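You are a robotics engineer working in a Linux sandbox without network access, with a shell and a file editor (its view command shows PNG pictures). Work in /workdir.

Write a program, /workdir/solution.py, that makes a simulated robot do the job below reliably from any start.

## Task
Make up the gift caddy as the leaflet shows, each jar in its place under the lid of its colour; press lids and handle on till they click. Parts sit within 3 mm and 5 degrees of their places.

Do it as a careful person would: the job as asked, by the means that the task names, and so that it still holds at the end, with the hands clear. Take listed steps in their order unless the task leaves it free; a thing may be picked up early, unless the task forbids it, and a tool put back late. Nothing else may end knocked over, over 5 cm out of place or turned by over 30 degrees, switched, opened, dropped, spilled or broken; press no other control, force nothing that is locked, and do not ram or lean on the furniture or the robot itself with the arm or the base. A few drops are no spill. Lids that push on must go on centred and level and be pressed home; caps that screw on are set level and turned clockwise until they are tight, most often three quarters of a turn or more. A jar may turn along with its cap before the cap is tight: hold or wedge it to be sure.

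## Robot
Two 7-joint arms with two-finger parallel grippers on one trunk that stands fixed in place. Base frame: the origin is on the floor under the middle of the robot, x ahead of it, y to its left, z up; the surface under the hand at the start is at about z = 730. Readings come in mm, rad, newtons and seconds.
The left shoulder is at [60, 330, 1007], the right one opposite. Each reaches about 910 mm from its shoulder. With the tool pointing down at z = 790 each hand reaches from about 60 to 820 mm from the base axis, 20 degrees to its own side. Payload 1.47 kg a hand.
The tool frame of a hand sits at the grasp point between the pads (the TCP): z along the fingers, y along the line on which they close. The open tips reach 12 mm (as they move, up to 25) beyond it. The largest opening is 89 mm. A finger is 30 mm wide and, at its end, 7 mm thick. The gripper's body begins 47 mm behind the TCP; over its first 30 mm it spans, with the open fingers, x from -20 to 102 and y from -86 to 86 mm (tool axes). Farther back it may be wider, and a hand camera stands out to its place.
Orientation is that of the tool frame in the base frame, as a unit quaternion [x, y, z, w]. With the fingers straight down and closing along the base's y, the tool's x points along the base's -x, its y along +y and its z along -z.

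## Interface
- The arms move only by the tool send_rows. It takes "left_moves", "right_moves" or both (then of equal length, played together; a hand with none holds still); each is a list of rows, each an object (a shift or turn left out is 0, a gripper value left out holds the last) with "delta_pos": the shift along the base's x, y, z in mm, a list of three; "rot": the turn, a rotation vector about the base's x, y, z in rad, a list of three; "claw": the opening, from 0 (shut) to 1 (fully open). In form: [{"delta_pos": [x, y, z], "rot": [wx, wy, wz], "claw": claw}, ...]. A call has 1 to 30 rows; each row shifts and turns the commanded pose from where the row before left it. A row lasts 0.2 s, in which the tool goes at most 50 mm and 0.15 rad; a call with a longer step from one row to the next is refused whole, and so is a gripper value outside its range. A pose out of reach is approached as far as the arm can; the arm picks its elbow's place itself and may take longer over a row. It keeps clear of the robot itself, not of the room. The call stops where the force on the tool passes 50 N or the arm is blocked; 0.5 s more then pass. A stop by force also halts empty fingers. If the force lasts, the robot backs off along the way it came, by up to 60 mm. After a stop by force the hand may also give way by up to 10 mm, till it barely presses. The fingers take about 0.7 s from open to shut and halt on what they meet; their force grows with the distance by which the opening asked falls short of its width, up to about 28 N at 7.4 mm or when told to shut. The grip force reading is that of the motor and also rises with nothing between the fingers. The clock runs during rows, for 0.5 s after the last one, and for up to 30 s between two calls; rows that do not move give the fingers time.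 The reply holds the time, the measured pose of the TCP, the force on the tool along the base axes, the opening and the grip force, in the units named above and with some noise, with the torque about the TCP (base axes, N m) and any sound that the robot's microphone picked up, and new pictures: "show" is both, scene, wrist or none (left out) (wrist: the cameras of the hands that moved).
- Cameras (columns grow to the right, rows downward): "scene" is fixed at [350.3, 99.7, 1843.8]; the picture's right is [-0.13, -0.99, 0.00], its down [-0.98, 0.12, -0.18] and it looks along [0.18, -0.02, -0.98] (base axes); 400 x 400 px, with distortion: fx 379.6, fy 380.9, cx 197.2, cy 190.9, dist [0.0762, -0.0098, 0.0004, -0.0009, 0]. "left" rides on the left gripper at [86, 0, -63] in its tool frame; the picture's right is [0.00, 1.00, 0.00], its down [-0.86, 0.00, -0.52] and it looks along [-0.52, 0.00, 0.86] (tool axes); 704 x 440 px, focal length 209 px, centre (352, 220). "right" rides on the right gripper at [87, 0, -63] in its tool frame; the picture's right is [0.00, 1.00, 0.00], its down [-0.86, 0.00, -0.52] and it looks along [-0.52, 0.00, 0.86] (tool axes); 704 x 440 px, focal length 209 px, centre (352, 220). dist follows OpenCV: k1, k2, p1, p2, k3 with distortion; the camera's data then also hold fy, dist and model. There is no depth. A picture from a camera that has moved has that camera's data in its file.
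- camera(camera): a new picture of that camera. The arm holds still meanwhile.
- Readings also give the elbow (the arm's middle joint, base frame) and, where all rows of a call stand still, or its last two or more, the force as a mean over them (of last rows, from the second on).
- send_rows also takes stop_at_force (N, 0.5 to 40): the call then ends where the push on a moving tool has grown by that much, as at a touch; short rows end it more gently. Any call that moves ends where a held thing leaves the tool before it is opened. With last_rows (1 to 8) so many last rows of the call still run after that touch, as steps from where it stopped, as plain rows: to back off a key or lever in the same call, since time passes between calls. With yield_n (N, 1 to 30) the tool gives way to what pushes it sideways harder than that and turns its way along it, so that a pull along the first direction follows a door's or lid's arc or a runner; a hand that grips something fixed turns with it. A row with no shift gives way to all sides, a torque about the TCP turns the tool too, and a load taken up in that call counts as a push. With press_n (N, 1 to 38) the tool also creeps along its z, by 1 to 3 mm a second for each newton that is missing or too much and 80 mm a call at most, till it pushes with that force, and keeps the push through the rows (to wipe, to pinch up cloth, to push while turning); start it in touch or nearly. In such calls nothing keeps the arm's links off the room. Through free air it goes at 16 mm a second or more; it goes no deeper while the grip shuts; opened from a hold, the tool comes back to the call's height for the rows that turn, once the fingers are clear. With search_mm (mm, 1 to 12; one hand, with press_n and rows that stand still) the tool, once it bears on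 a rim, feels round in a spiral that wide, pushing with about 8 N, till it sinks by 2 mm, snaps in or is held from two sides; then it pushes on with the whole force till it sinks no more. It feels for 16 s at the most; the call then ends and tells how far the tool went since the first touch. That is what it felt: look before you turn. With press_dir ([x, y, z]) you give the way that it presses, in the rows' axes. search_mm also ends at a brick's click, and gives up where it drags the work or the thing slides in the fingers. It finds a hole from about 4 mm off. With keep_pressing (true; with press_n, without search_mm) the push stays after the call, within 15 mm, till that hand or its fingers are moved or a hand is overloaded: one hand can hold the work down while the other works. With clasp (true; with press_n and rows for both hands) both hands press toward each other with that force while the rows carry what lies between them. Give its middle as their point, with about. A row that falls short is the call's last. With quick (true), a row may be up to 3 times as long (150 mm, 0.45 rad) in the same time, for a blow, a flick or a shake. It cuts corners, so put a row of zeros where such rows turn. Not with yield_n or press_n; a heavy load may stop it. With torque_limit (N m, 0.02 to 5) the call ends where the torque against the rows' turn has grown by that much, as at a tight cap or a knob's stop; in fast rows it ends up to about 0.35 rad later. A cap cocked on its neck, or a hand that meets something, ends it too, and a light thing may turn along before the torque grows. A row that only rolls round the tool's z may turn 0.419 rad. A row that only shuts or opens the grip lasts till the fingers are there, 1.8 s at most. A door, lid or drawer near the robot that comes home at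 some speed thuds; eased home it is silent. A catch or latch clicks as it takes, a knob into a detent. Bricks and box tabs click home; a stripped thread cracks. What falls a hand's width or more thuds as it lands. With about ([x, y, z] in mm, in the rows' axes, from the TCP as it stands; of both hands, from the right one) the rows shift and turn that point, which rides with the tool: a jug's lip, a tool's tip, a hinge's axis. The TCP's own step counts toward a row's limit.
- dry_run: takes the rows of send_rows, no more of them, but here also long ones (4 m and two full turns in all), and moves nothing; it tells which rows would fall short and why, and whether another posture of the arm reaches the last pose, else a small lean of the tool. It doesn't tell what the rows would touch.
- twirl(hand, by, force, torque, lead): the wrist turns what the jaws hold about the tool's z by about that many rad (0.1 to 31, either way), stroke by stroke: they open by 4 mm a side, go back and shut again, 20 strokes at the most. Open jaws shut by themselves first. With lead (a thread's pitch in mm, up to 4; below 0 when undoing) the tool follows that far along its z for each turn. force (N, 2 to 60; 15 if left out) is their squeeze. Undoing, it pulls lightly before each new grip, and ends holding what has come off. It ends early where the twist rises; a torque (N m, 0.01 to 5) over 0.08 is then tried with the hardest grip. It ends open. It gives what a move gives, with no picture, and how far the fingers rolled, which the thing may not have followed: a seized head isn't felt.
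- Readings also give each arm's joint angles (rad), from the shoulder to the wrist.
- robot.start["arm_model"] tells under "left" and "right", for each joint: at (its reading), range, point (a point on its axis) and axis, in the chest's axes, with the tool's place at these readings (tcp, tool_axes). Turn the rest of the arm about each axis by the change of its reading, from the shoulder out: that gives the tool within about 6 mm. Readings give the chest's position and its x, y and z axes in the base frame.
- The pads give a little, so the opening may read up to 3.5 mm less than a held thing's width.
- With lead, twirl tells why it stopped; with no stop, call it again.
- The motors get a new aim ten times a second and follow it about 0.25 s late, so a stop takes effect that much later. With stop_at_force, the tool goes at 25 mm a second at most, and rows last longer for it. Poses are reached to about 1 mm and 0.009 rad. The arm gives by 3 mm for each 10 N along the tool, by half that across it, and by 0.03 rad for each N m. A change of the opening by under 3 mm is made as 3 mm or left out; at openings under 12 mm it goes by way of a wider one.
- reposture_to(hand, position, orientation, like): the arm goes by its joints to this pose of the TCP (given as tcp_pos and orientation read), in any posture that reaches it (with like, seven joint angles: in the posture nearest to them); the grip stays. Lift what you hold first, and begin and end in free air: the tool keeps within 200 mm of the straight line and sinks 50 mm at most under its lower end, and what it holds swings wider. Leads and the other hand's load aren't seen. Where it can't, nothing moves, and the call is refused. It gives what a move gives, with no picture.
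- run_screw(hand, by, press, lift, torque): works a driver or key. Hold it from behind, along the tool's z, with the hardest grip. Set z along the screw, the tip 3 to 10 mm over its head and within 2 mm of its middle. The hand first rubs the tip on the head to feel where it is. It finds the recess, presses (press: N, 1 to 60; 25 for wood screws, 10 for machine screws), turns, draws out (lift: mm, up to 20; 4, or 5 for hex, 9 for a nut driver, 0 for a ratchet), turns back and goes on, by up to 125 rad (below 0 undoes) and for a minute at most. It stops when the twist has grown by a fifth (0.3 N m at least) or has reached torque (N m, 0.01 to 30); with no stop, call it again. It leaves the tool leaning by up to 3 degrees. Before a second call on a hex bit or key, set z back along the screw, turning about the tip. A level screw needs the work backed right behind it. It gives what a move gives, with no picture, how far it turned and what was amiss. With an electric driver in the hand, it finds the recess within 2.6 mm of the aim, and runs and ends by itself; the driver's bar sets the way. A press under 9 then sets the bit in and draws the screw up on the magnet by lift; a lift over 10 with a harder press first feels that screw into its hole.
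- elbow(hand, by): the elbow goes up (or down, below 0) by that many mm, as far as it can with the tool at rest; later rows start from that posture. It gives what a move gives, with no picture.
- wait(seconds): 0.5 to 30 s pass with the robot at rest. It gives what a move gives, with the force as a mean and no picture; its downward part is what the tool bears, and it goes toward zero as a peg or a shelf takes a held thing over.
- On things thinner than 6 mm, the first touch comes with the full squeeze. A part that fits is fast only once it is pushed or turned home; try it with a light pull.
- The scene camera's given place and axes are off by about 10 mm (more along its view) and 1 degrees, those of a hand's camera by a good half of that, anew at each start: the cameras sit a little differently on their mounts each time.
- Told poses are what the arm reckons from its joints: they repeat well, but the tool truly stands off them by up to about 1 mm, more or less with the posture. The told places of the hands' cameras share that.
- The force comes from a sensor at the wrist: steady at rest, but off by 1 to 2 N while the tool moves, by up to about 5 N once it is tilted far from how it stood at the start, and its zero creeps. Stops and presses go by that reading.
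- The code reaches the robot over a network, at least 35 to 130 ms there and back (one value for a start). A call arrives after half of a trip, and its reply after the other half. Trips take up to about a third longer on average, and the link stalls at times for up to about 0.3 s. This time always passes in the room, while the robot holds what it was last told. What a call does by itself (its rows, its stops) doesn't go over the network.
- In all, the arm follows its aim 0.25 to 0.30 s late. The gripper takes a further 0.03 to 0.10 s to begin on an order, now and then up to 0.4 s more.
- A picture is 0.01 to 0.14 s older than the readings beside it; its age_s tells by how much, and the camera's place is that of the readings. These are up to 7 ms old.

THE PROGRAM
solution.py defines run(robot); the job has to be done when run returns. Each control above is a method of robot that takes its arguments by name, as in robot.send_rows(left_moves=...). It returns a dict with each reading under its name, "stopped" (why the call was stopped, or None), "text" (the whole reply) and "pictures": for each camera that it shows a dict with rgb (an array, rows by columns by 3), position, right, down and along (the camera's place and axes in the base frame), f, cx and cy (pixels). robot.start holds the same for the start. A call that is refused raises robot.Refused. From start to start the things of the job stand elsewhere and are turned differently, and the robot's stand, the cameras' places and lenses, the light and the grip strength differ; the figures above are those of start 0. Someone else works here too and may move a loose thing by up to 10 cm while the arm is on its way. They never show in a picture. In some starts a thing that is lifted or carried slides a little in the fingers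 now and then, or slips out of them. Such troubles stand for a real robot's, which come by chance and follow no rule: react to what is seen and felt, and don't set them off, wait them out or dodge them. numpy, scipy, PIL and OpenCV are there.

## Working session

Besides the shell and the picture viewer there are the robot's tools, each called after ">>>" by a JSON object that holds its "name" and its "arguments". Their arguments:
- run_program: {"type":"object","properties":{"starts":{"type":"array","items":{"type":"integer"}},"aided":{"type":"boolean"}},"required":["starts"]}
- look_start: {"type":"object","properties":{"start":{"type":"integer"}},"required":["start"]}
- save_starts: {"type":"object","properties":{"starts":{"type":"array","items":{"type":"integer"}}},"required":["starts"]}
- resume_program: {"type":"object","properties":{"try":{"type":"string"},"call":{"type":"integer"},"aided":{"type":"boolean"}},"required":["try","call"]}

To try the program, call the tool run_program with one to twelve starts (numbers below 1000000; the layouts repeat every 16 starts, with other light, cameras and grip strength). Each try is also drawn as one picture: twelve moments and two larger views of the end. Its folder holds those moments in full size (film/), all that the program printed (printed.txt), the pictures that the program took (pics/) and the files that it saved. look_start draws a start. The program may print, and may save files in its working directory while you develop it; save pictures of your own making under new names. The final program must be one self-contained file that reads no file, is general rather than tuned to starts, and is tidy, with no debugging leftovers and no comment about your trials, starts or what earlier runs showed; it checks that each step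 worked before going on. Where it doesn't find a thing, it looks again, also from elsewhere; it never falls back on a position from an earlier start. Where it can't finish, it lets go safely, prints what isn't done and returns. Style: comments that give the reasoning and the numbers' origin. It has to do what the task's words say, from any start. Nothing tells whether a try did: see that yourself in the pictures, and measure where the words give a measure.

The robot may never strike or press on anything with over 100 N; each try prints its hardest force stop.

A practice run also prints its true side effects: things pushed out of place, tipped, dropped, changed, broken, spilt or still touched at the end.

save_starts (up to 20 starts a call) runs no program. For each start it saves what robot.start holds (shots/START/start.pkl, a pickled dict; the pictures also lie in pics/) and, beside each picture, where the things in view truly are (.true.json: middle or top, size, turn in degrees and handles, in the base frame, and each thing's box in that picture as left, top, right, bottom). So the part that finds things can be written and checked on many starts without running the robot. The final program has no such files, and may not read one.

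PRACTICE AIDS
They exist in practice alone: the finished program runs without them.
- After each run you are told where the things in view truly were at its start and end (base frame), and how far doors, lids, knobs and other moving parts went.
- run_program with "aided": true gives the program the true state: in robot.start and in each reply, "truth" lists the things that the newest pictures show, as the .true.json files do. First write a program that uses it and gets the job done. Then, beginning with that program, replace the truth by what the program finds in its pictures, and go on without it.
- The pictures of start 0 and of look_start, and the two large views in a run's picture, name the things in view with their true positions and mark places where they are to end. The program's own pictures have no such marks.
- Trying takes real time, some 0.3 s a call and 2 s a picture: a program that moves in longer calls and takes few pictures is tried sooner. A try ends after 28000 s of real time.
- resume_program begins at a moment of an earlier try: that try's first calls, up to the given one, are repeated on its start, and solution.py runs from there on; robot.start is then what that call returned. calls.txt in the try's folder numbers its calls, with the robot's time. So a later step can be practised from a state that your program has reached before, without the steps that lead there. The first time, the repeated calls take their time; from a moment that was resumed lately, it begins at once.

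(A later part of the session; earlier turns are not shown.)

>>> {"name": "run_program", "arguments": {"starts": [131,136,140,142,143,144,145,146,147,148,149,150]}}

```text
start 131: the program ran to its end; ended at 835 s after 400 calls; force stops 0; side effects: none; picture: runs/060_start131/film.png
truly, at the start (base frame, mm): gift caddy middle [713.0, 96.0, 753.0], turned -91.0 degrees; long divider middle [590.0, 80.0, 754.0], turned -90.0 degrees; short divider middle [510.0, 80.0, 754.0], turned -90.0 degrees; short divider middle [550.0, 80.0, 754.0], turned -90.0 degrees; red cracker jar middle [891.0, 326.0, 765.0], turned 104.0 degrees; yellow cracker jar middle [447.0, 117.0, 765.0], turned -30.0 degrees; green cracker jar middle [578.0, 252.0, 765.0], turned -165.0 degrees; pink cracker jar middle [475.0, 241.0, 765.0], turned -175.0 degrees; blue cracker jar middle [713.0, 400.0, 765.0], turned -92.0 degrees; orange cracker jar middle [486.0, 381.0, 765.0], turned -46.0 degrees; gift card middle [810.0, 325.0, 768.0], turned -90.0 degrees; red jar lid middle [353.0, -148.0, 737.0], turned 5.0 degrees; yellow jar lid middle [455.0, -99.0, 737.0], turned -161.0 degrees; green jar lid middle [428.0, 24.0, 737.0], turned -127.0 degrees; pink jar lid middle [640.0, -353.0, 737.0], turned -21.0 degrees; blue jar lid middle [614.0, -119.0, 737.0], turned -86.0 degrees
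truly, at the end (base frame, mm): gift caddy middle [709.0, 98.0, 753.0], turned -91.0 degrees; long divider middle [713.0, 98.0, 756.0], turned -91.0 degrees; short divider middle [713.0, 62.0, 756.0], turned 179.0 degrees; short divider middle [715.0, 134.0, 756.0], turned -1.0 degrees; red cracker jar middle [751.0, 169.0, 771.0], turned 104.0 degrees; yellow cracker jar middle [750.0, 97.0, 771.0], turned -106.0 degrees; green cracker jar middle [748.0, 25.0, 771.0], turned 167.0 degrees; pink cracker jar middle [679.0, 172.0, 771.0], turned -176.0 degrees; blue cracker jar middle [677.0, 99.0, 771.0], turned -142.0 degrees; orange cracker jar middle [676.0, 27.0, 771.0], turned -96.0 degrees; gift card middle [635.0, 100.0, 768.0], turned -91.0 degrees; red jar lid middle [751.0, 169.0, 803.0], turned 13.0 degrees; yellow jar lid middle [750.0, 97.0, 803.0], turned -161.0 degrees; green jar lid middle [748.0, 25.0, 803.0], turned -123.0 degrees; pink jar lid middle [679.0, 172.0, 803.0], turned 141.0 degrees; blue jar lid middle [677.0, 99.0, 803.0], turned -86.0 degrees
Trying again: the yellow jar has been moved.
Trying again: the pink lid slipped out of the fingers.
Trying again: the pink lid has been moved.
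400 t835 cpu 90

start 136: the program ran to its end; ended at 298 s after 117 calls; force stops 0; side effects: none; picture: runs/060_start136/film.png
truly, at the start (base frame, mm): gift caddy middle [734.0, 100.0, 753.0], turned -92.0 degrees; long divider middle [590.0, 80.0, 754.0], turned -90.0 degrees; short divider middle [510.0, 80.0, 754.0], turned -90.0 degrees; short divider middle [550.0, 80.0, 754.0], turned -90.0 degrees; red cracker jar middle [889.0, 402.0, 765.0], turned -137.0 degrees; yellow cracker jar middle [399.0, 158.0, 765.0], turned 164.0 degrees; green cracker jar middle [631.0, 436.0, 765.0], turned -26.0 degrees; pink cracker jar middle [572.0, 254.0, 765.0], turned 169.0 degrees; blue cracker jar middle [461.0, 344.0, 765.0], turned 160.0 degrees; orange cracker jar middle [680.0, 310.0, 765.0], turned -126.0 degrees; gift card middle [810.0, 325.0, 768.0], turned -90.0 degrees; red jar lid middle [517.0, -90.0, 737.0], turned 31.0 degrees; yellow jar lid middle [636.0, -184.0, 737.0], turned -102.0 degrees; green jar lid middle [721.0, -169.0, 737.0], turned 91.0 degrees; pink jar lid middle [395.0, 27.0, 737.0], turned -55.0 degrees; blue jar lid middle [817.0, -145.0, 737.0], turned 59.0 degrees
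truly, at the end (base frame, mm): gift caddy middle [733.0, 101.0, 753.0], turned -93.0 degrees; long divider middle [737.0, 101.0, 756.0], turned -93.0 degrees; short divider middle [736.0, 65.0, 756.0], turned -2.0 degrees; short divider middle [584.0, 59.0, 743.0], turned -12.0 degrees; red cracker jar middle [889.0, 402.0, 765.0], turned -137.0 degrees; yellow cracker jar middle [399.0, 158.0, 765.0], turned 164.0 degrees; green cracker jar middle [631.0, 436.0, 765.0], turned -26.0 degrees; pink cracker jar middle [572.0, 254.0, 765.0], turned 169.0 degrees; blue cracker jar middle [461.0, 344.0, 765.0], turned 160.0 degrees; orange cracker jar middle [680.0, 310.0, 765.0], turned -126.0 degrees; gift card middle [810.0, 325.0, 768.0], turned -90.0 degrees; red jar lid middle [517.0, -90.0, 737.0], turned 31.0 degrees; yellow jar lid middle [636.0, -184.0, 737.0], turned -102.0 degrees; green jar lid middle [721.0, -169.0, 737.0], turned 91.0 degrees; pink jar lid middle [395.0, 27.0, 737.0], turned -55.0 degrees; blue jar lid middle [817.0, -145.0, 737.0], turned 59.0 degrees
Trying again: the first short divider slipped out of the fingers.
Stopped: no hand can set the first short divider upright. Not in place: first short divider, red jar, yellow jar, green jar, pink jar, blue jar, orange jar, red lid, yellow lid, green lid, pink lid, blue lid, orange lid, card, handle.
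117 t298 cpu 63

start 140: the program ran to its end; ended at 876 s after 441 calls; force stops 0; side effects: none; picture: runs/060_start140/film.png
truly, at the start (base frame, mm): gift caddy middle [733.0, 85.0, 753.0], turned -96.0 degrees; long divider middle [590.0, 80.0, 754.0], turned -90.0 degrees; short divider middle [510.0, 80.0, 754.0], turned -90.0 degrees; short divider middle [550.0, 80.0, 754.0], turned -90.0 degrees; red cracker jar middle [712.0, 303.0, 765.0], turned -167.0 degrees; yellow cracker jar middle [450.0, 312.0, 765.0], turned -145.0 degrees; green cracker jar middle [784.0, 411.0, 765.0], turned 126.0 degrees; pink cracker jar middle [530.0, 210.0, 765.0], turned 67.0 degrees; blue cracker jar middle [574.0, 298.0, 765.0], turned -85.0 degrees; orange cracker jar middle [621.0, 405.0, 765.0], turned -119.0 degrees; gift card middle [810.0, 325.0, 768.0], turned -90.0 degrees; red jar lid middle [372.0, 31.0, 737.0], turned 52.0 degrees; yellow jar lid middle [737.0, -133.0, 737.0], turned 112.0 degrees; green jar lid middle [563.0, -89.0, 737.0], turned -108.0 degrees; pink jar lid middle [433.0, -116.0, 737.0], turned -53.0 degrees; blue jar lid middle [645.0, -146.0, 737.0], turned -91.0 degrees
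truly, at the end (base frame, mm): gift caddy middle [730.0, 87.0, 753.0], turned -96.0 degrees; long divider middle [734.0, 86.0, 756.0], turned -96.0 degrees; short divider middle [731.0, 51.0, 756.0], turned -6.0 degrees; short divider middle [739.0, 122.0, 756.0], turned -6.0 degrees; red cracker jar middle [778.0, 153.0, 771.0], turned 178.0 degrees; yellow cracker jar middle [770.0, 82.0, 771.0], turned -174.0 degrees; green cracker jar middle [764.0, 11.0, 771.0], turned 96.0 degrees; pink cracker jar middle [705.0, 161.0, 771.0], turned 66.0 degrees; blue cracker jar middle [697.0, 92.0, 771.0], turned -130.0 degrees; orange cracker jar middle [691.0, 20.0, 771.0], turned -136.0 degrees; gift card middle [656.0, 95.0, 768.0], turned -96.0 degrees; red jar lid middle [778.0, 153.0, 803.0], turned 52.0 degrees; yellow jar lid middle [770.0, 82.0, 803.0], turned 130.0 degrees; green jar lid middle [764.0, 11.0, 803.0], turned -108.0 degrees; pink jar lid middle [705.0, 161.0, 803.0], turned -52.0 degrees; blue jar lid middle [697.0, 92.0, 803.0], turned -92.0 degrees
Trying again: the pink jar has been moved.
Trying again: the handle sticks in its stand.
441 t876 cpu 96

start 142: the program ran to its end; ended at 734 s after 381 calls; force stops 0; side effects: none; picture: runs/060_start142/film.png
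truly, at the start (base frame, mm): gift caddy middle [733.0, 122.0, 753.0], turned -105.0 degrees; long divider middle [590.0, 80.0, 754.0], turned -90.0 degrees; short divider middle [510.0, 80.0, 754.0], turned -90.0 degrees; short divider middle [550.0, 80.0, 754.0], turned -90.0 degrees; red cracker jar middle [573.0, 292.0, 765.0], turned 87.0 degrees; yellow cracker jar middle [536.0, 431.0, 765.0], turned -161.0 degrees; green cracker jar middle [754.0, 421.0, 765.0], turned 136.0 degrees; pink cracker jar middle [411.0, 224.0, 765.0], turned 113.0 degrees; blue cracker jar middle [656.0, 367.0, 765.0], turned 68.0 degrees; orange cracker jar middle [445.0, 325.0, 765.0], turned 159.0 degrees; gift card middle [810.0, 325.0, 768.0], turned -90.0 degrees; red jar lid middle [396.0, -126.0, 737.0], turned -172.0 degrees; yellow jar lid middle [721.0, -210.0, 737.0], turned -84.0 degrees; green jar lid middle [426.0, 43.0, 737.0], turned 0.0 degrees; pink jar lid middle [781.0, -112.0, 737.0], turned -133.0 degrees; blue jar lid middle [885.0, -198.0, 737.0], turned -55.0 degrees
truly, at the end (base frame, mm): gift caddy middle [728.0, 120.0, 753.0], turned -105.0 degrees; long divider middle [732.0, 119.0, 756.0], turned -105.0 degrees; short divider middle [723.0, 84.0, 756.0], turned -15.0 degrees; short divider middle [742.0, 154.0, 756.0], turned -16.0 degrees; red cracker jar middle [787.0, 179.0, 771.0], turned 72.0 degrees; yellow cracker jar middle [767.0, 110.0, 771.0], turned -147.0 degrees; green cracker jar middle [749.0, 42.0, 771.0], turned 76.0 degrees; pink cracker jar middle [716.0, 198.0, 771.0], turned 112.0 degrees; blue cracker jar middle [698.0, 129.0, 771.0], turned 98.0 degrees; orange cracker jar middle [679.0, 60.0, 771.0], turned 128.0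 degrees; gift card middle [656.0, 139.0, 768.0], turned -105.0 degrees; red jar lid middle [787.0, 179.0, 803.0], turned -142.0 degrees; yellow jar lid middle [767.0, 110.0, 803.0], turned -24.0 degrees; green jar lid middle [749.0, 42.0, 803.0], turned -16.0 degrees; pink jar lid middle [716.0, 198.0, 803.0], turned -104.0 degrees; blue jar lid middle [698.0, 129.0, 803.0], turned -25.0 degrees
381 t734 cpu 54

start 143: the program ran to its end; ended at 573 s after 253 calls; force stops 0; side effects: pressed on wallx- with the arm or base; picture: runs/060_start143/film.png
truly, at the start (base frame, mm): gift caddy middle [697.0, 50.0, 753.0], turned -90.0 degrees; long divider middle [590.0, 30.0, 754.0], turned -90.0 degrees; short divider middle [510.0, 30.0, 754.0], turned -90.0 degrees; short divider middle [550.0, 30.0, 754.0], turned -90.0 degrees; red cracker jar middle [725.0, 355.0, 765.0], turned -52.0 degrees; yellow cracker jar middle [590.0, 410.0, 765.0], turned -143.0 degrees; green cracker jar middle [333.0, 291.0, 765.0], turned 134.0 degrees; pink cracker jar middle [397.0, 136.0, 765.0], turned -106.0 degrees; blue cracker jar middle [645.0, 248.0, 765.0], turned 46.0 degrees; orange cracker jar middle [491.0, 214.0, 765.0], turned 22.0 degrees; gift card middle [810.0, 275.0, 768.0], turned -90.0 degrees; red jar lid middle [639.0, -143.0, 737.0], turned 11.0 degrees; yellow jar lid middle [532.0, -262.0, 737.0], turned 164.0 degrees; green jar lid middle [397.0, 38.0, 737.0], turned -62.0 degrees; pink jar lid middle [631.0, -269.0, 737.0], turned 82.0 degrees; blue jar lid middle [775.0, -161.0, 737.0], turned 121.0 degrees
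truly, at the end (base frame, mm): gift caddy middle [693.0, 52.0, 753.0], turned -90.0 degrees; long divider middle [698.0, 51.0, 756.0], turned -90.0 degrees; short divider middle [698.0, 16.0, 756.0], turned 1.0 degrees; short divider middle [698.0, 88.0, 756.0], turned 0.0 degrees; red cracker jar middle [733.0, 123.0, 771.0], turned -113.0 degrees; yellow cracker jar middle [734.0, 52.0, 771.0], turned 157.0 degrees; green cracker jar middle [734.0, -20.0, 771.0], turned -166.0 degrees; pink cracker jar middle [351.0, 182.0, 765.0], turned -104.0 degrees; blue cracker jar middle [645.0, 248.0, 765.0], turned 46.0 degrees; orange cracker jar middle [491.0, 214.0, 765.0], turned 22.0 degrees; gift card middle [810.0, 275.0, 768.0], turned -90.0 degrees; red jar lid middle [639.0, -143.0, 737.0], turned 11.0 degrees; yellow jar lid middle [532.0, -262.0, 737.0], turned 164.0 degrees; green jar lid middle [397.0, 38.0, 737.0], turned -62.0 degrees; pink jar lid middle [631.0, -269.0, 737.0], turned 82.0 degrees; blue jar lid middle [775.0, -161.0, 737.0], turned 121.0 degrees
Trying again: the pink jar has been moved.
Trying again: the left hand didn't get there: stopped in row 2 (left hand): the arm was blocked (forearm on something outside); the commanded pose is now the measured one.
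Trying again: the left hand didn't get there: stopped in row 2 (left hand): the arm was blocked (forearm on something outside); the commanded pose is now the measured one.
Trying again: the left hand didn't get there: stopped in row 2 (left hand): the arm was blocked (forearm on something outside); the commanded pose is now the measured one.
Trying again: the left hand didn't get there: stopped in row 2 (left hand): the arm was blocked (forearm on something outside); the commanded pose is now the measured one.
Trying again: the left hand didn't get there: stopped in row 2 (left hand): the arm was blocked (forearm on something outside); the commanded pose is now the measured one.
Trying again: the left hand didn't get there: stopped in row 2 (left hand): the arm was blocked (forearm on something outside); the commanded pose is now the measured one.
Trying again: the left hand didn't get there: stopped in row 2 (left hand): the arm was blocked (forearm on something outside); the commanded pose is now the measured one.
Trying again: the left hand didn't get there: stopped in row 2 (left hand): the arm was blocked (forearm on something outside); the commanded pose is now the measured one.
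Stopped: the left hand didn't get there: stopped in row 2 (left hand): the arm was blocked (forearm on something outside); the commanded pose is now the measured one. Not in place: pink jar, blue jar, orange jar, red lid, yellow lid, green lid, pink lid, blue lid, orange lid, card, handle.
253 t573 cpu 91

start 144: the program ran to its end; ended at 713 s after 371 calls; force stops 0; side effects: none; picture: runs/060_start144/film.png
truly, at the start (base frame, mm): gift caddy middle [716.0, 80.0, 753.0], turned -90.0 degrees; long divider middle [590.0, 80.0, 754.0], turned -90.0 degrees; short divider middle [510.0, 80.0, 754.0], turned -90.0 degrees; short divider middle [550.0, 80.0, 754.0], turned -90.0 degrees; red cracker jar middle [742.0, 268.0, 765.0], turned 173.0 degrees; yellow cracker jar middle [538.0, 293.0, 765.0], turned -156.0 degrees; green cracker jar middle [659.0, 391.0, 765.0], turned 43.0 degrees; pink cracker jar middle [633.0, 262.0, 765.0], turned 178.0 degrees; blue cracker jar middle [431.0, 234.0, 765.0], turned -166.0 degrees; orange cracker jar middle [491.0, 425.0, 765.0], turned -156.0 degrees; gift card middle [810.0, 325.0, 768.0], turned -90.0 degrees; red jar lid middle [449.0, -240.0, 737.0], turned -152.0 degrees; yellow jar lid middle [844.0, -209.0, 737.0], turned 31.0 degrees; green jar lid middle [594.0, -104.0, 737.0], turned -96.0 degrees; pink jar lid middle [408.0, -28.0, 737.0], turned 45.0 degrees; blue jar lid middle [723.0, -121.0, 737.0], turned -73.0 degrees
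truly, at the end (base frame, mm): gift caddy middle [713.0, 83.0, 753.0], turned -90.0 degrees; long divider middle [717.0, 83.0, 756.0], turned -90.0 degrees; short divider middle [717.0, 47.0, 756.0], turned 0.0 degrees; short divider middle [717.0, 119.0, 756.0], turned 0.0 degrees; red cracker jar middle [753.0, 155.0, 771.0], turned 174.0 degrees; yellow cracker jar middle [753.0, 84.0, 771.0], turned 157.0 degrees; green cracker jar middle [754.0, 11.0, 771.0], turned -2.0 degrees; pink cracker jar middle [681.0, 156.0, 771.0], turned 179.0 degrees; blue cracker jar middle [682.0, 84.0, 771.0], turned 165.0 degrees; orange cracker jar middle [681.0, 10.0, 771.0], turned 143.0 degrees; gift card middle [638.0, 83.0, 768.0], turned -89.0 degrees; red jar lid middle [753.0, 155.0, 803.0], turned -122.0 degrees; yellow jar lid middle [753.0, 84.0, 803.0], turned 105.0 degrees; green jar lid middle [754.0, 11.0, 803.0], turned -97.0 degrees; pink jar lid middle [681.0, 156.0, 803.0], turned 46.0 degrees; blue jar lid middle [682.0, 84.0, 803.0], turned -43.0 degrees
371 t713 cpu 71

start 145: the program ran to its end; ended at 680 s after 348 calls; force stops 0; side effects: none; picture: runs/060_start145/film.png
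truly, at the start (base frame, mm): gift caddy middle [732.0, 98.0, 753.0], turned -100.0 degrees; long divider middle [590.0, 80.0, 754.0], turned -90.0 degrees; short divider middle [510.0, 80.0, 754.0], turned -90.0 degrees; short divider middle [550.0, 80.0, 754.0], turned -90.0 degrees; red cracker jar middle [879.0, 427.0, 765.0], turned 43.0 degrees; yellow cracker jar middle [732.0, 437.0, 765.0], turned -165.0 degrees; green cracker jar middle [565.0, 259.0, 765.0], turned -34.0 degrees; pink cracker jar middle [427.0, 251.0, 765.0], turned 176.0 degrees; blue cracker jar middle [623.0, 368.0, 765.0], turned 138.0 degrees; orange cracker jar middle [523.0, 385.0, 765.0], turned -31.0 degrees; gift card middle [810.0, 325.0, 768.0], turned -90.0 degrees; red jar lid middle [464.0, -176.0, 737.0], turned -158.0 degrees; yellow jar lid middle [583.0, -216.0, 737.0], turned 41.0 degrees; green jar lid middle [423.0, 170.0, 737.0], turned -13.0 degrees; pink jar lid middle [442.0, 78.0, 737.0], turned -85.0 degrees; blue jar lid middle [622.0, -111.0, 737.0], turned 149.0 degrees
truly, at the end (base frame, mm): gift caddy middle [731.0, 103.0, 753.0], turned -100.0 degrees; long divider middle [735.0, 102.0, 756.0], turned -100.0 degrees; short divider middle [729.0, 66.0, 756.0], turned -9.0 degrees; short divider middle [741.0, 137.0, 756.0], turned -10.0 degrees; red cracker jar middle [783.0, 166.0, 771.0], turned 29.0 degrees; yellow cracker jar middle [771.0, 96.0, 771.0], turned 134.0 degrees; green cracker jar middle [759.0, 25.0, 771.0], turned -47.0 degrees; pink cracker jar middle [711.0, 178.0, 771.0], turned 177.0 degrees; blue cracker jar middle [700.0, 108.0, 771.0], turned 168.0 degrees; orange cracker jar middle [687.0, 37.0, 771.0], turned -91.0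 degrees; gift card middle [657.0, 115.0, 768.0], turned -100.0 degrees; red jar lid middle [783.0, 166.0, 803.0], turned -128.0 degrees; yellow jar lid middle [771.0, 96.0, 803.0], turned 55.0 degrees; green jar lid middle [759.0, 25.0, 803.0], turned -26.0 degrees; pink jar lid middle [711.0, 178.0, 803.0], turned -69.0 degrees; blue jar lid middle [700.0, 108.0, 803.0], turned 133.0 degrees
348 t680 cpu 58

start 146: the program ran to its end; ended at 860 s after 453 calls; force stops 0; side effects: none; picture: runs/060_start146/film.png
truly, at the start (base frame, mm): gift caddy middle [728.0, 65.0, 753.0], turned 77.0 degrees; long divider middle [590.0, 30.0, 754.0], turned -90.0 degrees; short divider middle [510.0, 30.0, 754.0], turned -90.0 degrees; short divider middle [550.0, 30.0, 754.0], turned -90.0 degrees; red cracker jar middle [443.0, 281.0, 765.0], turned 153.0 degrees; yellow cracker jar middle [681.0, 279.0, 765.0], turned 38.0 degrees; green cracker jar middle [388.0, 385.0, 765.0], turned 70.0 degrees; pink cracker jar middle [383.0, 114.0, 765.0], turned 168.0 degrees; blue cracker jar middle [567.0, 217.0, 765.0], turned 82.0 degrees; orange cracker jar middle [567.0, 388.0, 765.0], turned 28.0 degrees; gift card middle [810.0, 275.0, 768.0], turned -90.0 degrees; red jar lid middle [620.0, -411.0, 737.0], turned -90.0 degrees; yellow jar lid middle [348.0, -103.0, 737.0], turned -143.0 degrees; green jar lid middle [724.0, -396.0, 737.0], turned -96.0 degrees; pink jar lid middle [840.0, -275.0, 737.0], turned -7.0 degrees; blue jar lid middle [801.0, -164.0, 737.0], turned 121.0 degrees
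truly, at the end (base frame, mm): gift caddy middle [704.0, 69.0, 753.0], turned -99.0 degrees; long divider middle [708.0, 68.0, 756.0], turned -99.0 degrees; short divider middle [702.0, 33.0, 756.0], turned -9.0 degrees; short divider middle [714.0, 104.0, 756.0], turned -9.0 degrees; red cracker jar middle [754.0, 135.0, 771.0], turned 152.0 degrees; yellow cracker jar middle [743.0, 63.0, 771.0], turned 8.0 degrees; green cracker jar middle [733.0, -7.0, 771.0], turned 34.0 degrees; pink cracker jar middle [683.0, 146.0, 771.0], turned -175.0 degrees; blue cracker jar middle [673.0, 74.0, 771.0], turned 36.0 degrees; orange cracker jar middle [660.0, 3.0, 771.0], turned -33.0 degrees; gift card middle [631.0, 82.0, 768.0], turned -98.0 degrees; red jar lid middle [754.0, 135.0, 803.0], turned 15.0 degrees; yellow jar lid middle [743.0, 63.0, 803.0], turned -139.0 degrees; green jar lid middle [733.0, -7.0, 803.0], turned 39.0 degrees; pink jar lid middle [683.0, 146.0, 803.0], turned 67.0 degrees; blue jar lid middle [673.0, 74.0, 803.0], turned 134.0 degrees
Trying again: the fingers missed the green jar.
Trying again: the green jar has been moved.
453 t860 cpu 79

start 147: the program ran to its end; ended at 725 s after 367 calls; force stops 0; side effects: none; picture: runs/060_start147/film.png
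truly, at the start (base frame, mm): gift caddy middle [713.0, 96.0, 753.0], turned -91.0 degrees; long divider middle [590.0, 80.0, 754.0], turned -90.0 degrees; short divider middle [510.0, 80.0, 754.0], turned -90.0 degrees; short divider middle [550.0, 80.0, 754.0], turned -90.0 degrees; red cracker jar middle [891.0, 326.0, 765.0], turned 104.0 degrees; yellow cracker jar middle [447.0, 117.0, 765.0], turned -30.0 degrees; green cracker jar middle [578.0, 252.0, 765.0], turned -165.0 degrees; pink cracker jar middle [475.0, 241.0, 765.0], turned -175.0 degrees; blue cracker jar middle [713.0, 400.0, 765.0], turned -92.0 degrees; orange cracker jar middle [486.0, 381.0, 765.0], turned -46.0 degrees; gift card middle [810.0, 325.0, 768.0], turned -90.0 degrees; red jar lid middle [353.0, -148.0, 737.0], turned 5.0 degrees; yellow jar lid middle [455.0, -99.0, 737.0], turned -161.0 degrees; green jar lid middle [428.0, 24.0, 737.0], turned -127.0 degrees; pink jar lid middle [640.0, -353.0, 737.0], turned -21.0 degrees; blue jar lid middle [614.0, -119.0, 737.0], turned -86.0 degrees
truly, at the end (base frame, mm): gift caddy middle [710.0, 99.0, 753.0], turned -92.0 degrees; long divider middle [715.0, 99.0, 756.0], turned -92.0 degrees; short divider middle [714.0, 64.0, 756.0], turned 179.0 degrees; short divider middle [716.0, 136.0, 756.0], turned -2.0 degrees; red cracker jar middle [753.0, 171.0, 771.0], turned 105.0 degrees; yellow cracker jar middle [750.0, 98.0, 771.0], turned -45.0 degrees; green cracker jar middle [750.0, 27.0, 771.0], turned 165.0 degrees; pink cracker jar middle [681.0, 173.0, 771.0], turned -176.0 degrees; blue cracker jar middle [678.0, 100.0, 771.0], turned -137.0 degrees; orange cracker jar middle [676.0, 28.0, 771.0], turned -92.0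 degrees; gift card middle [635.0, 102.0, 768.0], turned -91.0 degrees; red jar lid middle [753.0, 171.0, 803.0], turned 20.0 degrees; yellow jar lid middle [750.0, 98.0, 803.0], turned -161.0 degrees; green jar lid middle [750.0, 27.0, 803.0], turned -127.0 degrees; pink jar lid middle [681.0, 173.0, 803.0], turned 99.0 degrees; blue jar lid middle [678.0, 100.0, 803.0], turned -87.0 degrees
367 t724 cpu 82

start 148: the program ran to its end; ended at 742 s after 377 calls; force stops 0; side effects: none; picture: runs/060_start148/film.png
truly, at the start (base frame, mm): gift caddy middle [720.0, 28.0, 753.0], turned -90.0 degrees; long divider middle [590.0, 30.0, 754.0], turned -90.0 degrees; short divider middle [510.0, 30.0, 754.0], turned -90.0 degrees; short divider middle [550.0, 30.0, 754.0], turned -90.0 degrees; red cracker jar middle [747.0, 245.0, 765.0], turned 90.0 degrees; yellow cracker jar middle [650.0, 224.0, 765.0], turned -166.0 degrees; green cracker jar middle [694.0, 361.0, 765.0], turned 23.0 degrees; pink cracker jar middle [420.0, 126.0, 765.0], turned -140.0 degrees; blue cracker jar middle [603.0, 333.0, 765.0], turned 117.0 degrees; orange cracker jar middle [457.0, 234.0, 765.0], turned 142.0 degrees; gift card middle [810.0, 275.0, 768.0], turned -90.0 degrees; red jar lid middle [429.0, 14.0, 737.0], turned 160.0 degrees; yellow jar lid middle [760.0, -206.0, 737.0], turned -22.0 degrees; green jar lid middle [516.0, -142.0, 737.0], turned -119.0 degrees; pink jar lid middle [341.0, -133.0, 737.0], turned -175.0 degrees; blue jar lid middle [672.0, -172.0, 737.0], turned 78.0 degrees
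truly, at the end (base frame, mm): gift caddy middle [715.0, 31.0, 753.0], turned -91.0 degrees; long divider middle [719.0, 31.0, 756.0], turned -91.0 degrees; short divider middle [719.0, -5.0, 756.0], turned 179.0 degrees; short divider middle [721.0, 67.0, 756.0], turned -2.0 degrees; red cracker jar middle [757.0, 102.0, 771.0], turned 89.0 degrees; yellow cracker jar middle [756.0, 31.0, 771.0], turned 163.0 degrees; green cracker jar middle [755.0, -41.0, 771.0], turned -22.0 degrees; pink cracker jar middle [684.0, 103.0, 771.0], turned -140.0 degrees; blue cracker jar middle [684.0, 32.0, 771.0], turned 72.0 degrees; orange cracker jar middle [682.0, -41.0, 771.0], turned 141.0 degrees; gift card middle [640.0, 34.0, 768.0], turned -91.0 degrees; red jar lid middle [757.0, 102.0, 803.0], turned 159.0 degrees; yellow jar lid middle [756.0, 31.0, 803.0], turned 7.0 degrees; green jar lid middle [755.0, -41.0, 803.0], turned -105.0 degrees; pink jar lid middle [684.0, 103.0, 803.0], turned -160.0 degrees; blue jar lid middle [684.0, 32.0, 803.0], turned 106.0 degrees
Trying again: the second short divider doesn't go into its slot.
377 t742 cpu 60

start 149: the program ran to its end; ended at 740 s after 392 calls; force stops 0; side effects: none; picture: runs/060_start149/film.png
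truly, at the start (base frame, mm): gift caddy middle [716.0, 76.0, 753.0], turned -89.0 degrees; long divider middle [590.0, 80.0, 754.0], turned -90.0 degrees; short divider middle [510.0, 80.0, 754.0], turned -90.0 degrees; short divider middle [550.0, 80.0, 754.0], turned -90.0 degrees; red cracker jar middle [858.0, 431.0, 765.0], turned -74.0 degrees; yellow cracker jar middle [725.0, 421.0, 765.0], turned -144.0 degrees; green cracker jar middle [386.0, 355.0, 765.0], turned -164.0 degrees; pink cracker jar middle [629.0, 298.0, 765.0], turned -15.0 degrees; blue cracker jar middle [539.0, 262.0, 765.0], turned 118.0 degrees; orange cracker jar middle [520.0, 437.0, 765.0], turned -63.0 degrees; gift card middle [810.0, 325.0, 768.0], turned -90.0 degrees; red jar lid middle [408.0, -163.0, 737.0], turned -160.0 degrees; yellow jar lid middle [433.0, 27.0, 737.0], turned 90.0 degrees; green jar lid middle [694.0, -107.0, 737.0], turned 178.0 degrees; pink jar lid middle [592.0, -122.0, 737.0], turned -103.0 degrees; blue jar lid middle [874.0, -142.0, 737.0], turned 26.0 degrees
truly, at the end (base frame, mm): gift caddy middle [714.0, 81.0, 753.0], turned -89.0 degrees; long divider middle [718.0, 80.0, 756.0], turned -89.0 degrees; short divider middle [719.0, 45.0, 756.0], turned 1.0 degrees; short divider middle [718.0, 117.0, 756.0], turned 0.0 degrees; red cracker jar middle [754.0, 153.0, 771.0], turned -103.0 degrees; yellow cracker jar middle [753.0, 80.0, 771.0], turned 140.0 degrees; green cracker jar middle [755.0, 10.0, 771.0], turned -150.0 degrees; pink cracker jar middle [681.0, 153.0, 771.0], turned -31.0 degrees; blue cracker jar middle [682.0, 80.0, 771.0], turned 88.0 degrees; orange cracker jar middle [682.0, 8.0, 771.0], turned -124.0 degrees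; gift card middle [639.0, 80.0, 768.0], turned -89.0 degrees; red jar lid middle [754.0, 153.0, 803.0], turned -161.0 degrees; yellow jar lid middle [753.0, 80.0, 803.0], turned 90.0 degrees; green jar lid middle [755.0, 10.0, 803.0], turned -152.0 degrees; pink jar lid middle [681.0, 153.0, 803.0], turned -101.0 degrees; blue jar lid middle [682.0, 80.0, 803.0], turned 72.0 degrees
392 t740 cpu 56

start 150: the program ran to its end; ended at 739 s after 387 calls; force stops 0; side effects: none; picture: runs/060_start150/film.png
truly, at the start (base frame, mm): gift caddy middle [735.0, 73.0, 753.0], turned -101.0 degrees; long divider middle [590.0, 80.0, 754.0], turned -90.0 degrees; short divider middle [510.0, 80.0, 754.0], turned -90.0 degrees; short divider middle [550.0, 80.0, 754.0], turned -90.0 degrees; red cracker jar middle [744.0, 431.0, 765.0], turned 136.0 degrees; yellow cracker jar middle [444.0, 419.0, 765.0], turned -30.0 degrees; green cracker jar middle [928.0, 368.0, 765.0], turned -70.0 degrees; pink cracker jar middle [446.0, 277.0, 765.0], turned 62.0 degrees; blue cracker jar middle [684.0, 289.0, 765.0], turned -120.0 degrees; orange cracker jar middle [538.0, 451.0, 765.0], turned -163.0 degrees; gift card middle [810.0, 325.0, 768.0], turned -90.0 degrees; red jar lid middle [723.0, -157.0, 737.0], turned 45.0 degrees; yellow jar lid middle [359.0, -149.0, 737.0], turned -102.0 degrees; green jar lid middle [381.0, 89.0, 737.0], turned -79.0 degrees; pink jar lid middle [499.0, -214.0, 737.0], turned 156.0 degrees; blue jar lid middle [593.0, -172.0, 737.0], turned 49.0 degrees
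truly, at the end (base frame, mm): gift caddy middle [732.0, 73.0, 753.0], turned -101.0 degrees; long divider middle [736.0, 72.0, 756.0], turned -101.0 degrees; short divider middle [730.0, 37.0, 756.0], turned -11.0 degrees; short divider middle [743.0, 107.0, 756.0], turned -11.0 degrees; red cracker jar middle [785.0, 135.0, 771.0], turned 121.0 degrees; yellow cracker jar middle [771.0, 66.0, 771.0], turned -59.0 degrees; green cracker jar middle [759.0, -5.0, 771.0], turned -70.0 degrees; pink cracker jar middle [714.0, 150.0, 771.0], turned 61.0 degrees; blue cracker jar middle [702.0, 79.0, 771.0], turned 179.0 degrees; orange cracker jar middle [685.0, 8.0, 771.0], turned 122.0 degrees; gift card middle [659.0, 87.0, 768.0], turned -101.0 degrees; red jar lid middle [785.0, 135.0, 803.0], turned 46.0 degrees; yellow jar lid middle [771.0, 66.0, 803.0], turned -102.0 degrees; green jar lid middle [759.0, -5.0, 803.0], turned -95.0 degrees; pink jar lid middle [714.0, 150.0, 803.0], turned 141.0 degrees; blue jar lid middle [702.0, 79.0, 803.0], turned 63.0 degrees
387 t739 cpu 57
```

```bash
cd /workdir && grep -v -e candidate -e scores runs/060_start143/dbg.txt | cut -c1-220 | tail -60 | head -45; sed -n 1,20p runs/060_start143/calls.txt | cut -c1-200
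```

```text
160   354    [stop] stopped in row 2 (left hand): the arm was blocked (forearm on something outside); the commanded pose is now the measured one
160   354 TROUBLE the left hand didn't get there: stopped in row 2 (left hand): the arm was blocked (forearm on something outside); the commanded pose is now the measured one
160   354 find again pink jar
170   372   merits pink jar [0.45, 0.45]
173   385    [stop] stopped in row 2 (left hand): the arm was blocked (forearm on something outside); the commanded pose is now the measured one
173   385 TROUBLE the left hand didn't get there: stopped in row 2 (left hand): the arm was blocked (forearm on something outside); the commanded pose is now the measured one
173   385 find again pink jar
183   403   merits pink jar [0.4, 0.4]
186   415    [stop] stopped in row 2 (left hand): the arm was blocked (forearm on something outside); the commanded pose is now the measured one
186   415 TROUBLE the left hand didn't get there: stopped in row 2 (left hand): the arm was blocked (forearm on something outside); the commanded pose is now the measured one
186   415 find again pink jar
196   433   merits pink jar [0.45, 0.46]
199   446    [stop] stopped in row 2 (left hand): the arm was blocked (forearm on something outside); the commanded pose is now the measured one
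199   446 TROUBLE the left hand didn't get there: stopped in row 2 (left hand): the arm was blocked (forearm on something outside); the commanded pose is now the measured one
199   446 find again pink jar
209   465   merits pink jar [0.42, 0.43]
212   477    [stop] stopped in row 2 (left hand): the arm was blocked (forearm on something outside); the commanded pose is now the measured one
212   477 TROUBLE the left hand didn't get there: stopped in row 2 (left hand): the arm was blocked (forearm on something outside); the commanded pose is now the measured one
212   477 find again pink jar
222   496   merits pink jar [0.47, 0.47]
225   509    [stop] stopped in row 2 (left hand): the arm was blocked (forearm on something outside); the commanded pose is now the measured one
225   509 TROUBLE the left hand didn't get there: stopped in row 2 (left hand): the arm was blocked (forearm on something outside); the commanded pose is now the measured one
225   509 find again pink jar
235   527   merits pink jar [0.45, 0.45]
238   540    [stop] stopped in row 2 (left hand): the arm was blocked (forearm on something outside); the commanded pose is now the measured one
238   540 TROUBLE the left hand didn't get there: stopped in row 2 (left hand): the arm was blocked (forearm on something outside); the commanded pose is now the measured one
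238   540 find again pink jar
248   558   merits pink jar [0.42, 0.44]
252   571    [stop] stopped in row 2 (left hand): the arm was blocked (forearm on something outside); the commanded pose is now the measured one
252   571 TROUBLE the left hand didn't get there: stopped in row 2 (left hand): the arm was blocked (forearm on something outside); the commanded pose is now the measured one
252   571 STOPPED Traceback (most recent call last):
  File "solution.py", line 2477, in run
    self.persist(self.install, part)
    ~~~~~~~~~~~~^^^^^^^^^^^^^^^^^^^^
  File "solution.py", line 2558, in _saving
    return _persist(job, step, *how)
  File "solution.py", line 2445, in persist
    self.regroup(how)
    ~~~~~~~~~~~~^^^^^
  File "solution.py", line 2439, in regroup
    self.find_again(thing)
    ~~~~~~~~~~~~~~~^^^^^^^
  File "solution.py", line 1843, in find_again
    found = self.search_at(thing, thing.pose)
  File "solution.py", line 1836, in search_at
1 2.4 s reposture_to
2 5.9 s reposture_to
3 8.2 s reposture_to
4 10.0 s reposture_to
5 11.0 s send_rows
6 14.0 s reposture_to
7 15.0 s send_rows
8 17.6 s reposture_to
9 18.5 s send_rows
10 20.6 s reposture_to
11 21.6 s send_rows
12 24.7 s reposture_to
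13 25.6 s send_rows
14 28.3 s reposture_to
15 29.3 s send_rows
16 31.7 s reposture_to
17 32.6 s send_rows
18 34.7 s reposture_to
19 37.8 s reposture_to
20 38.8 s send_rows
```

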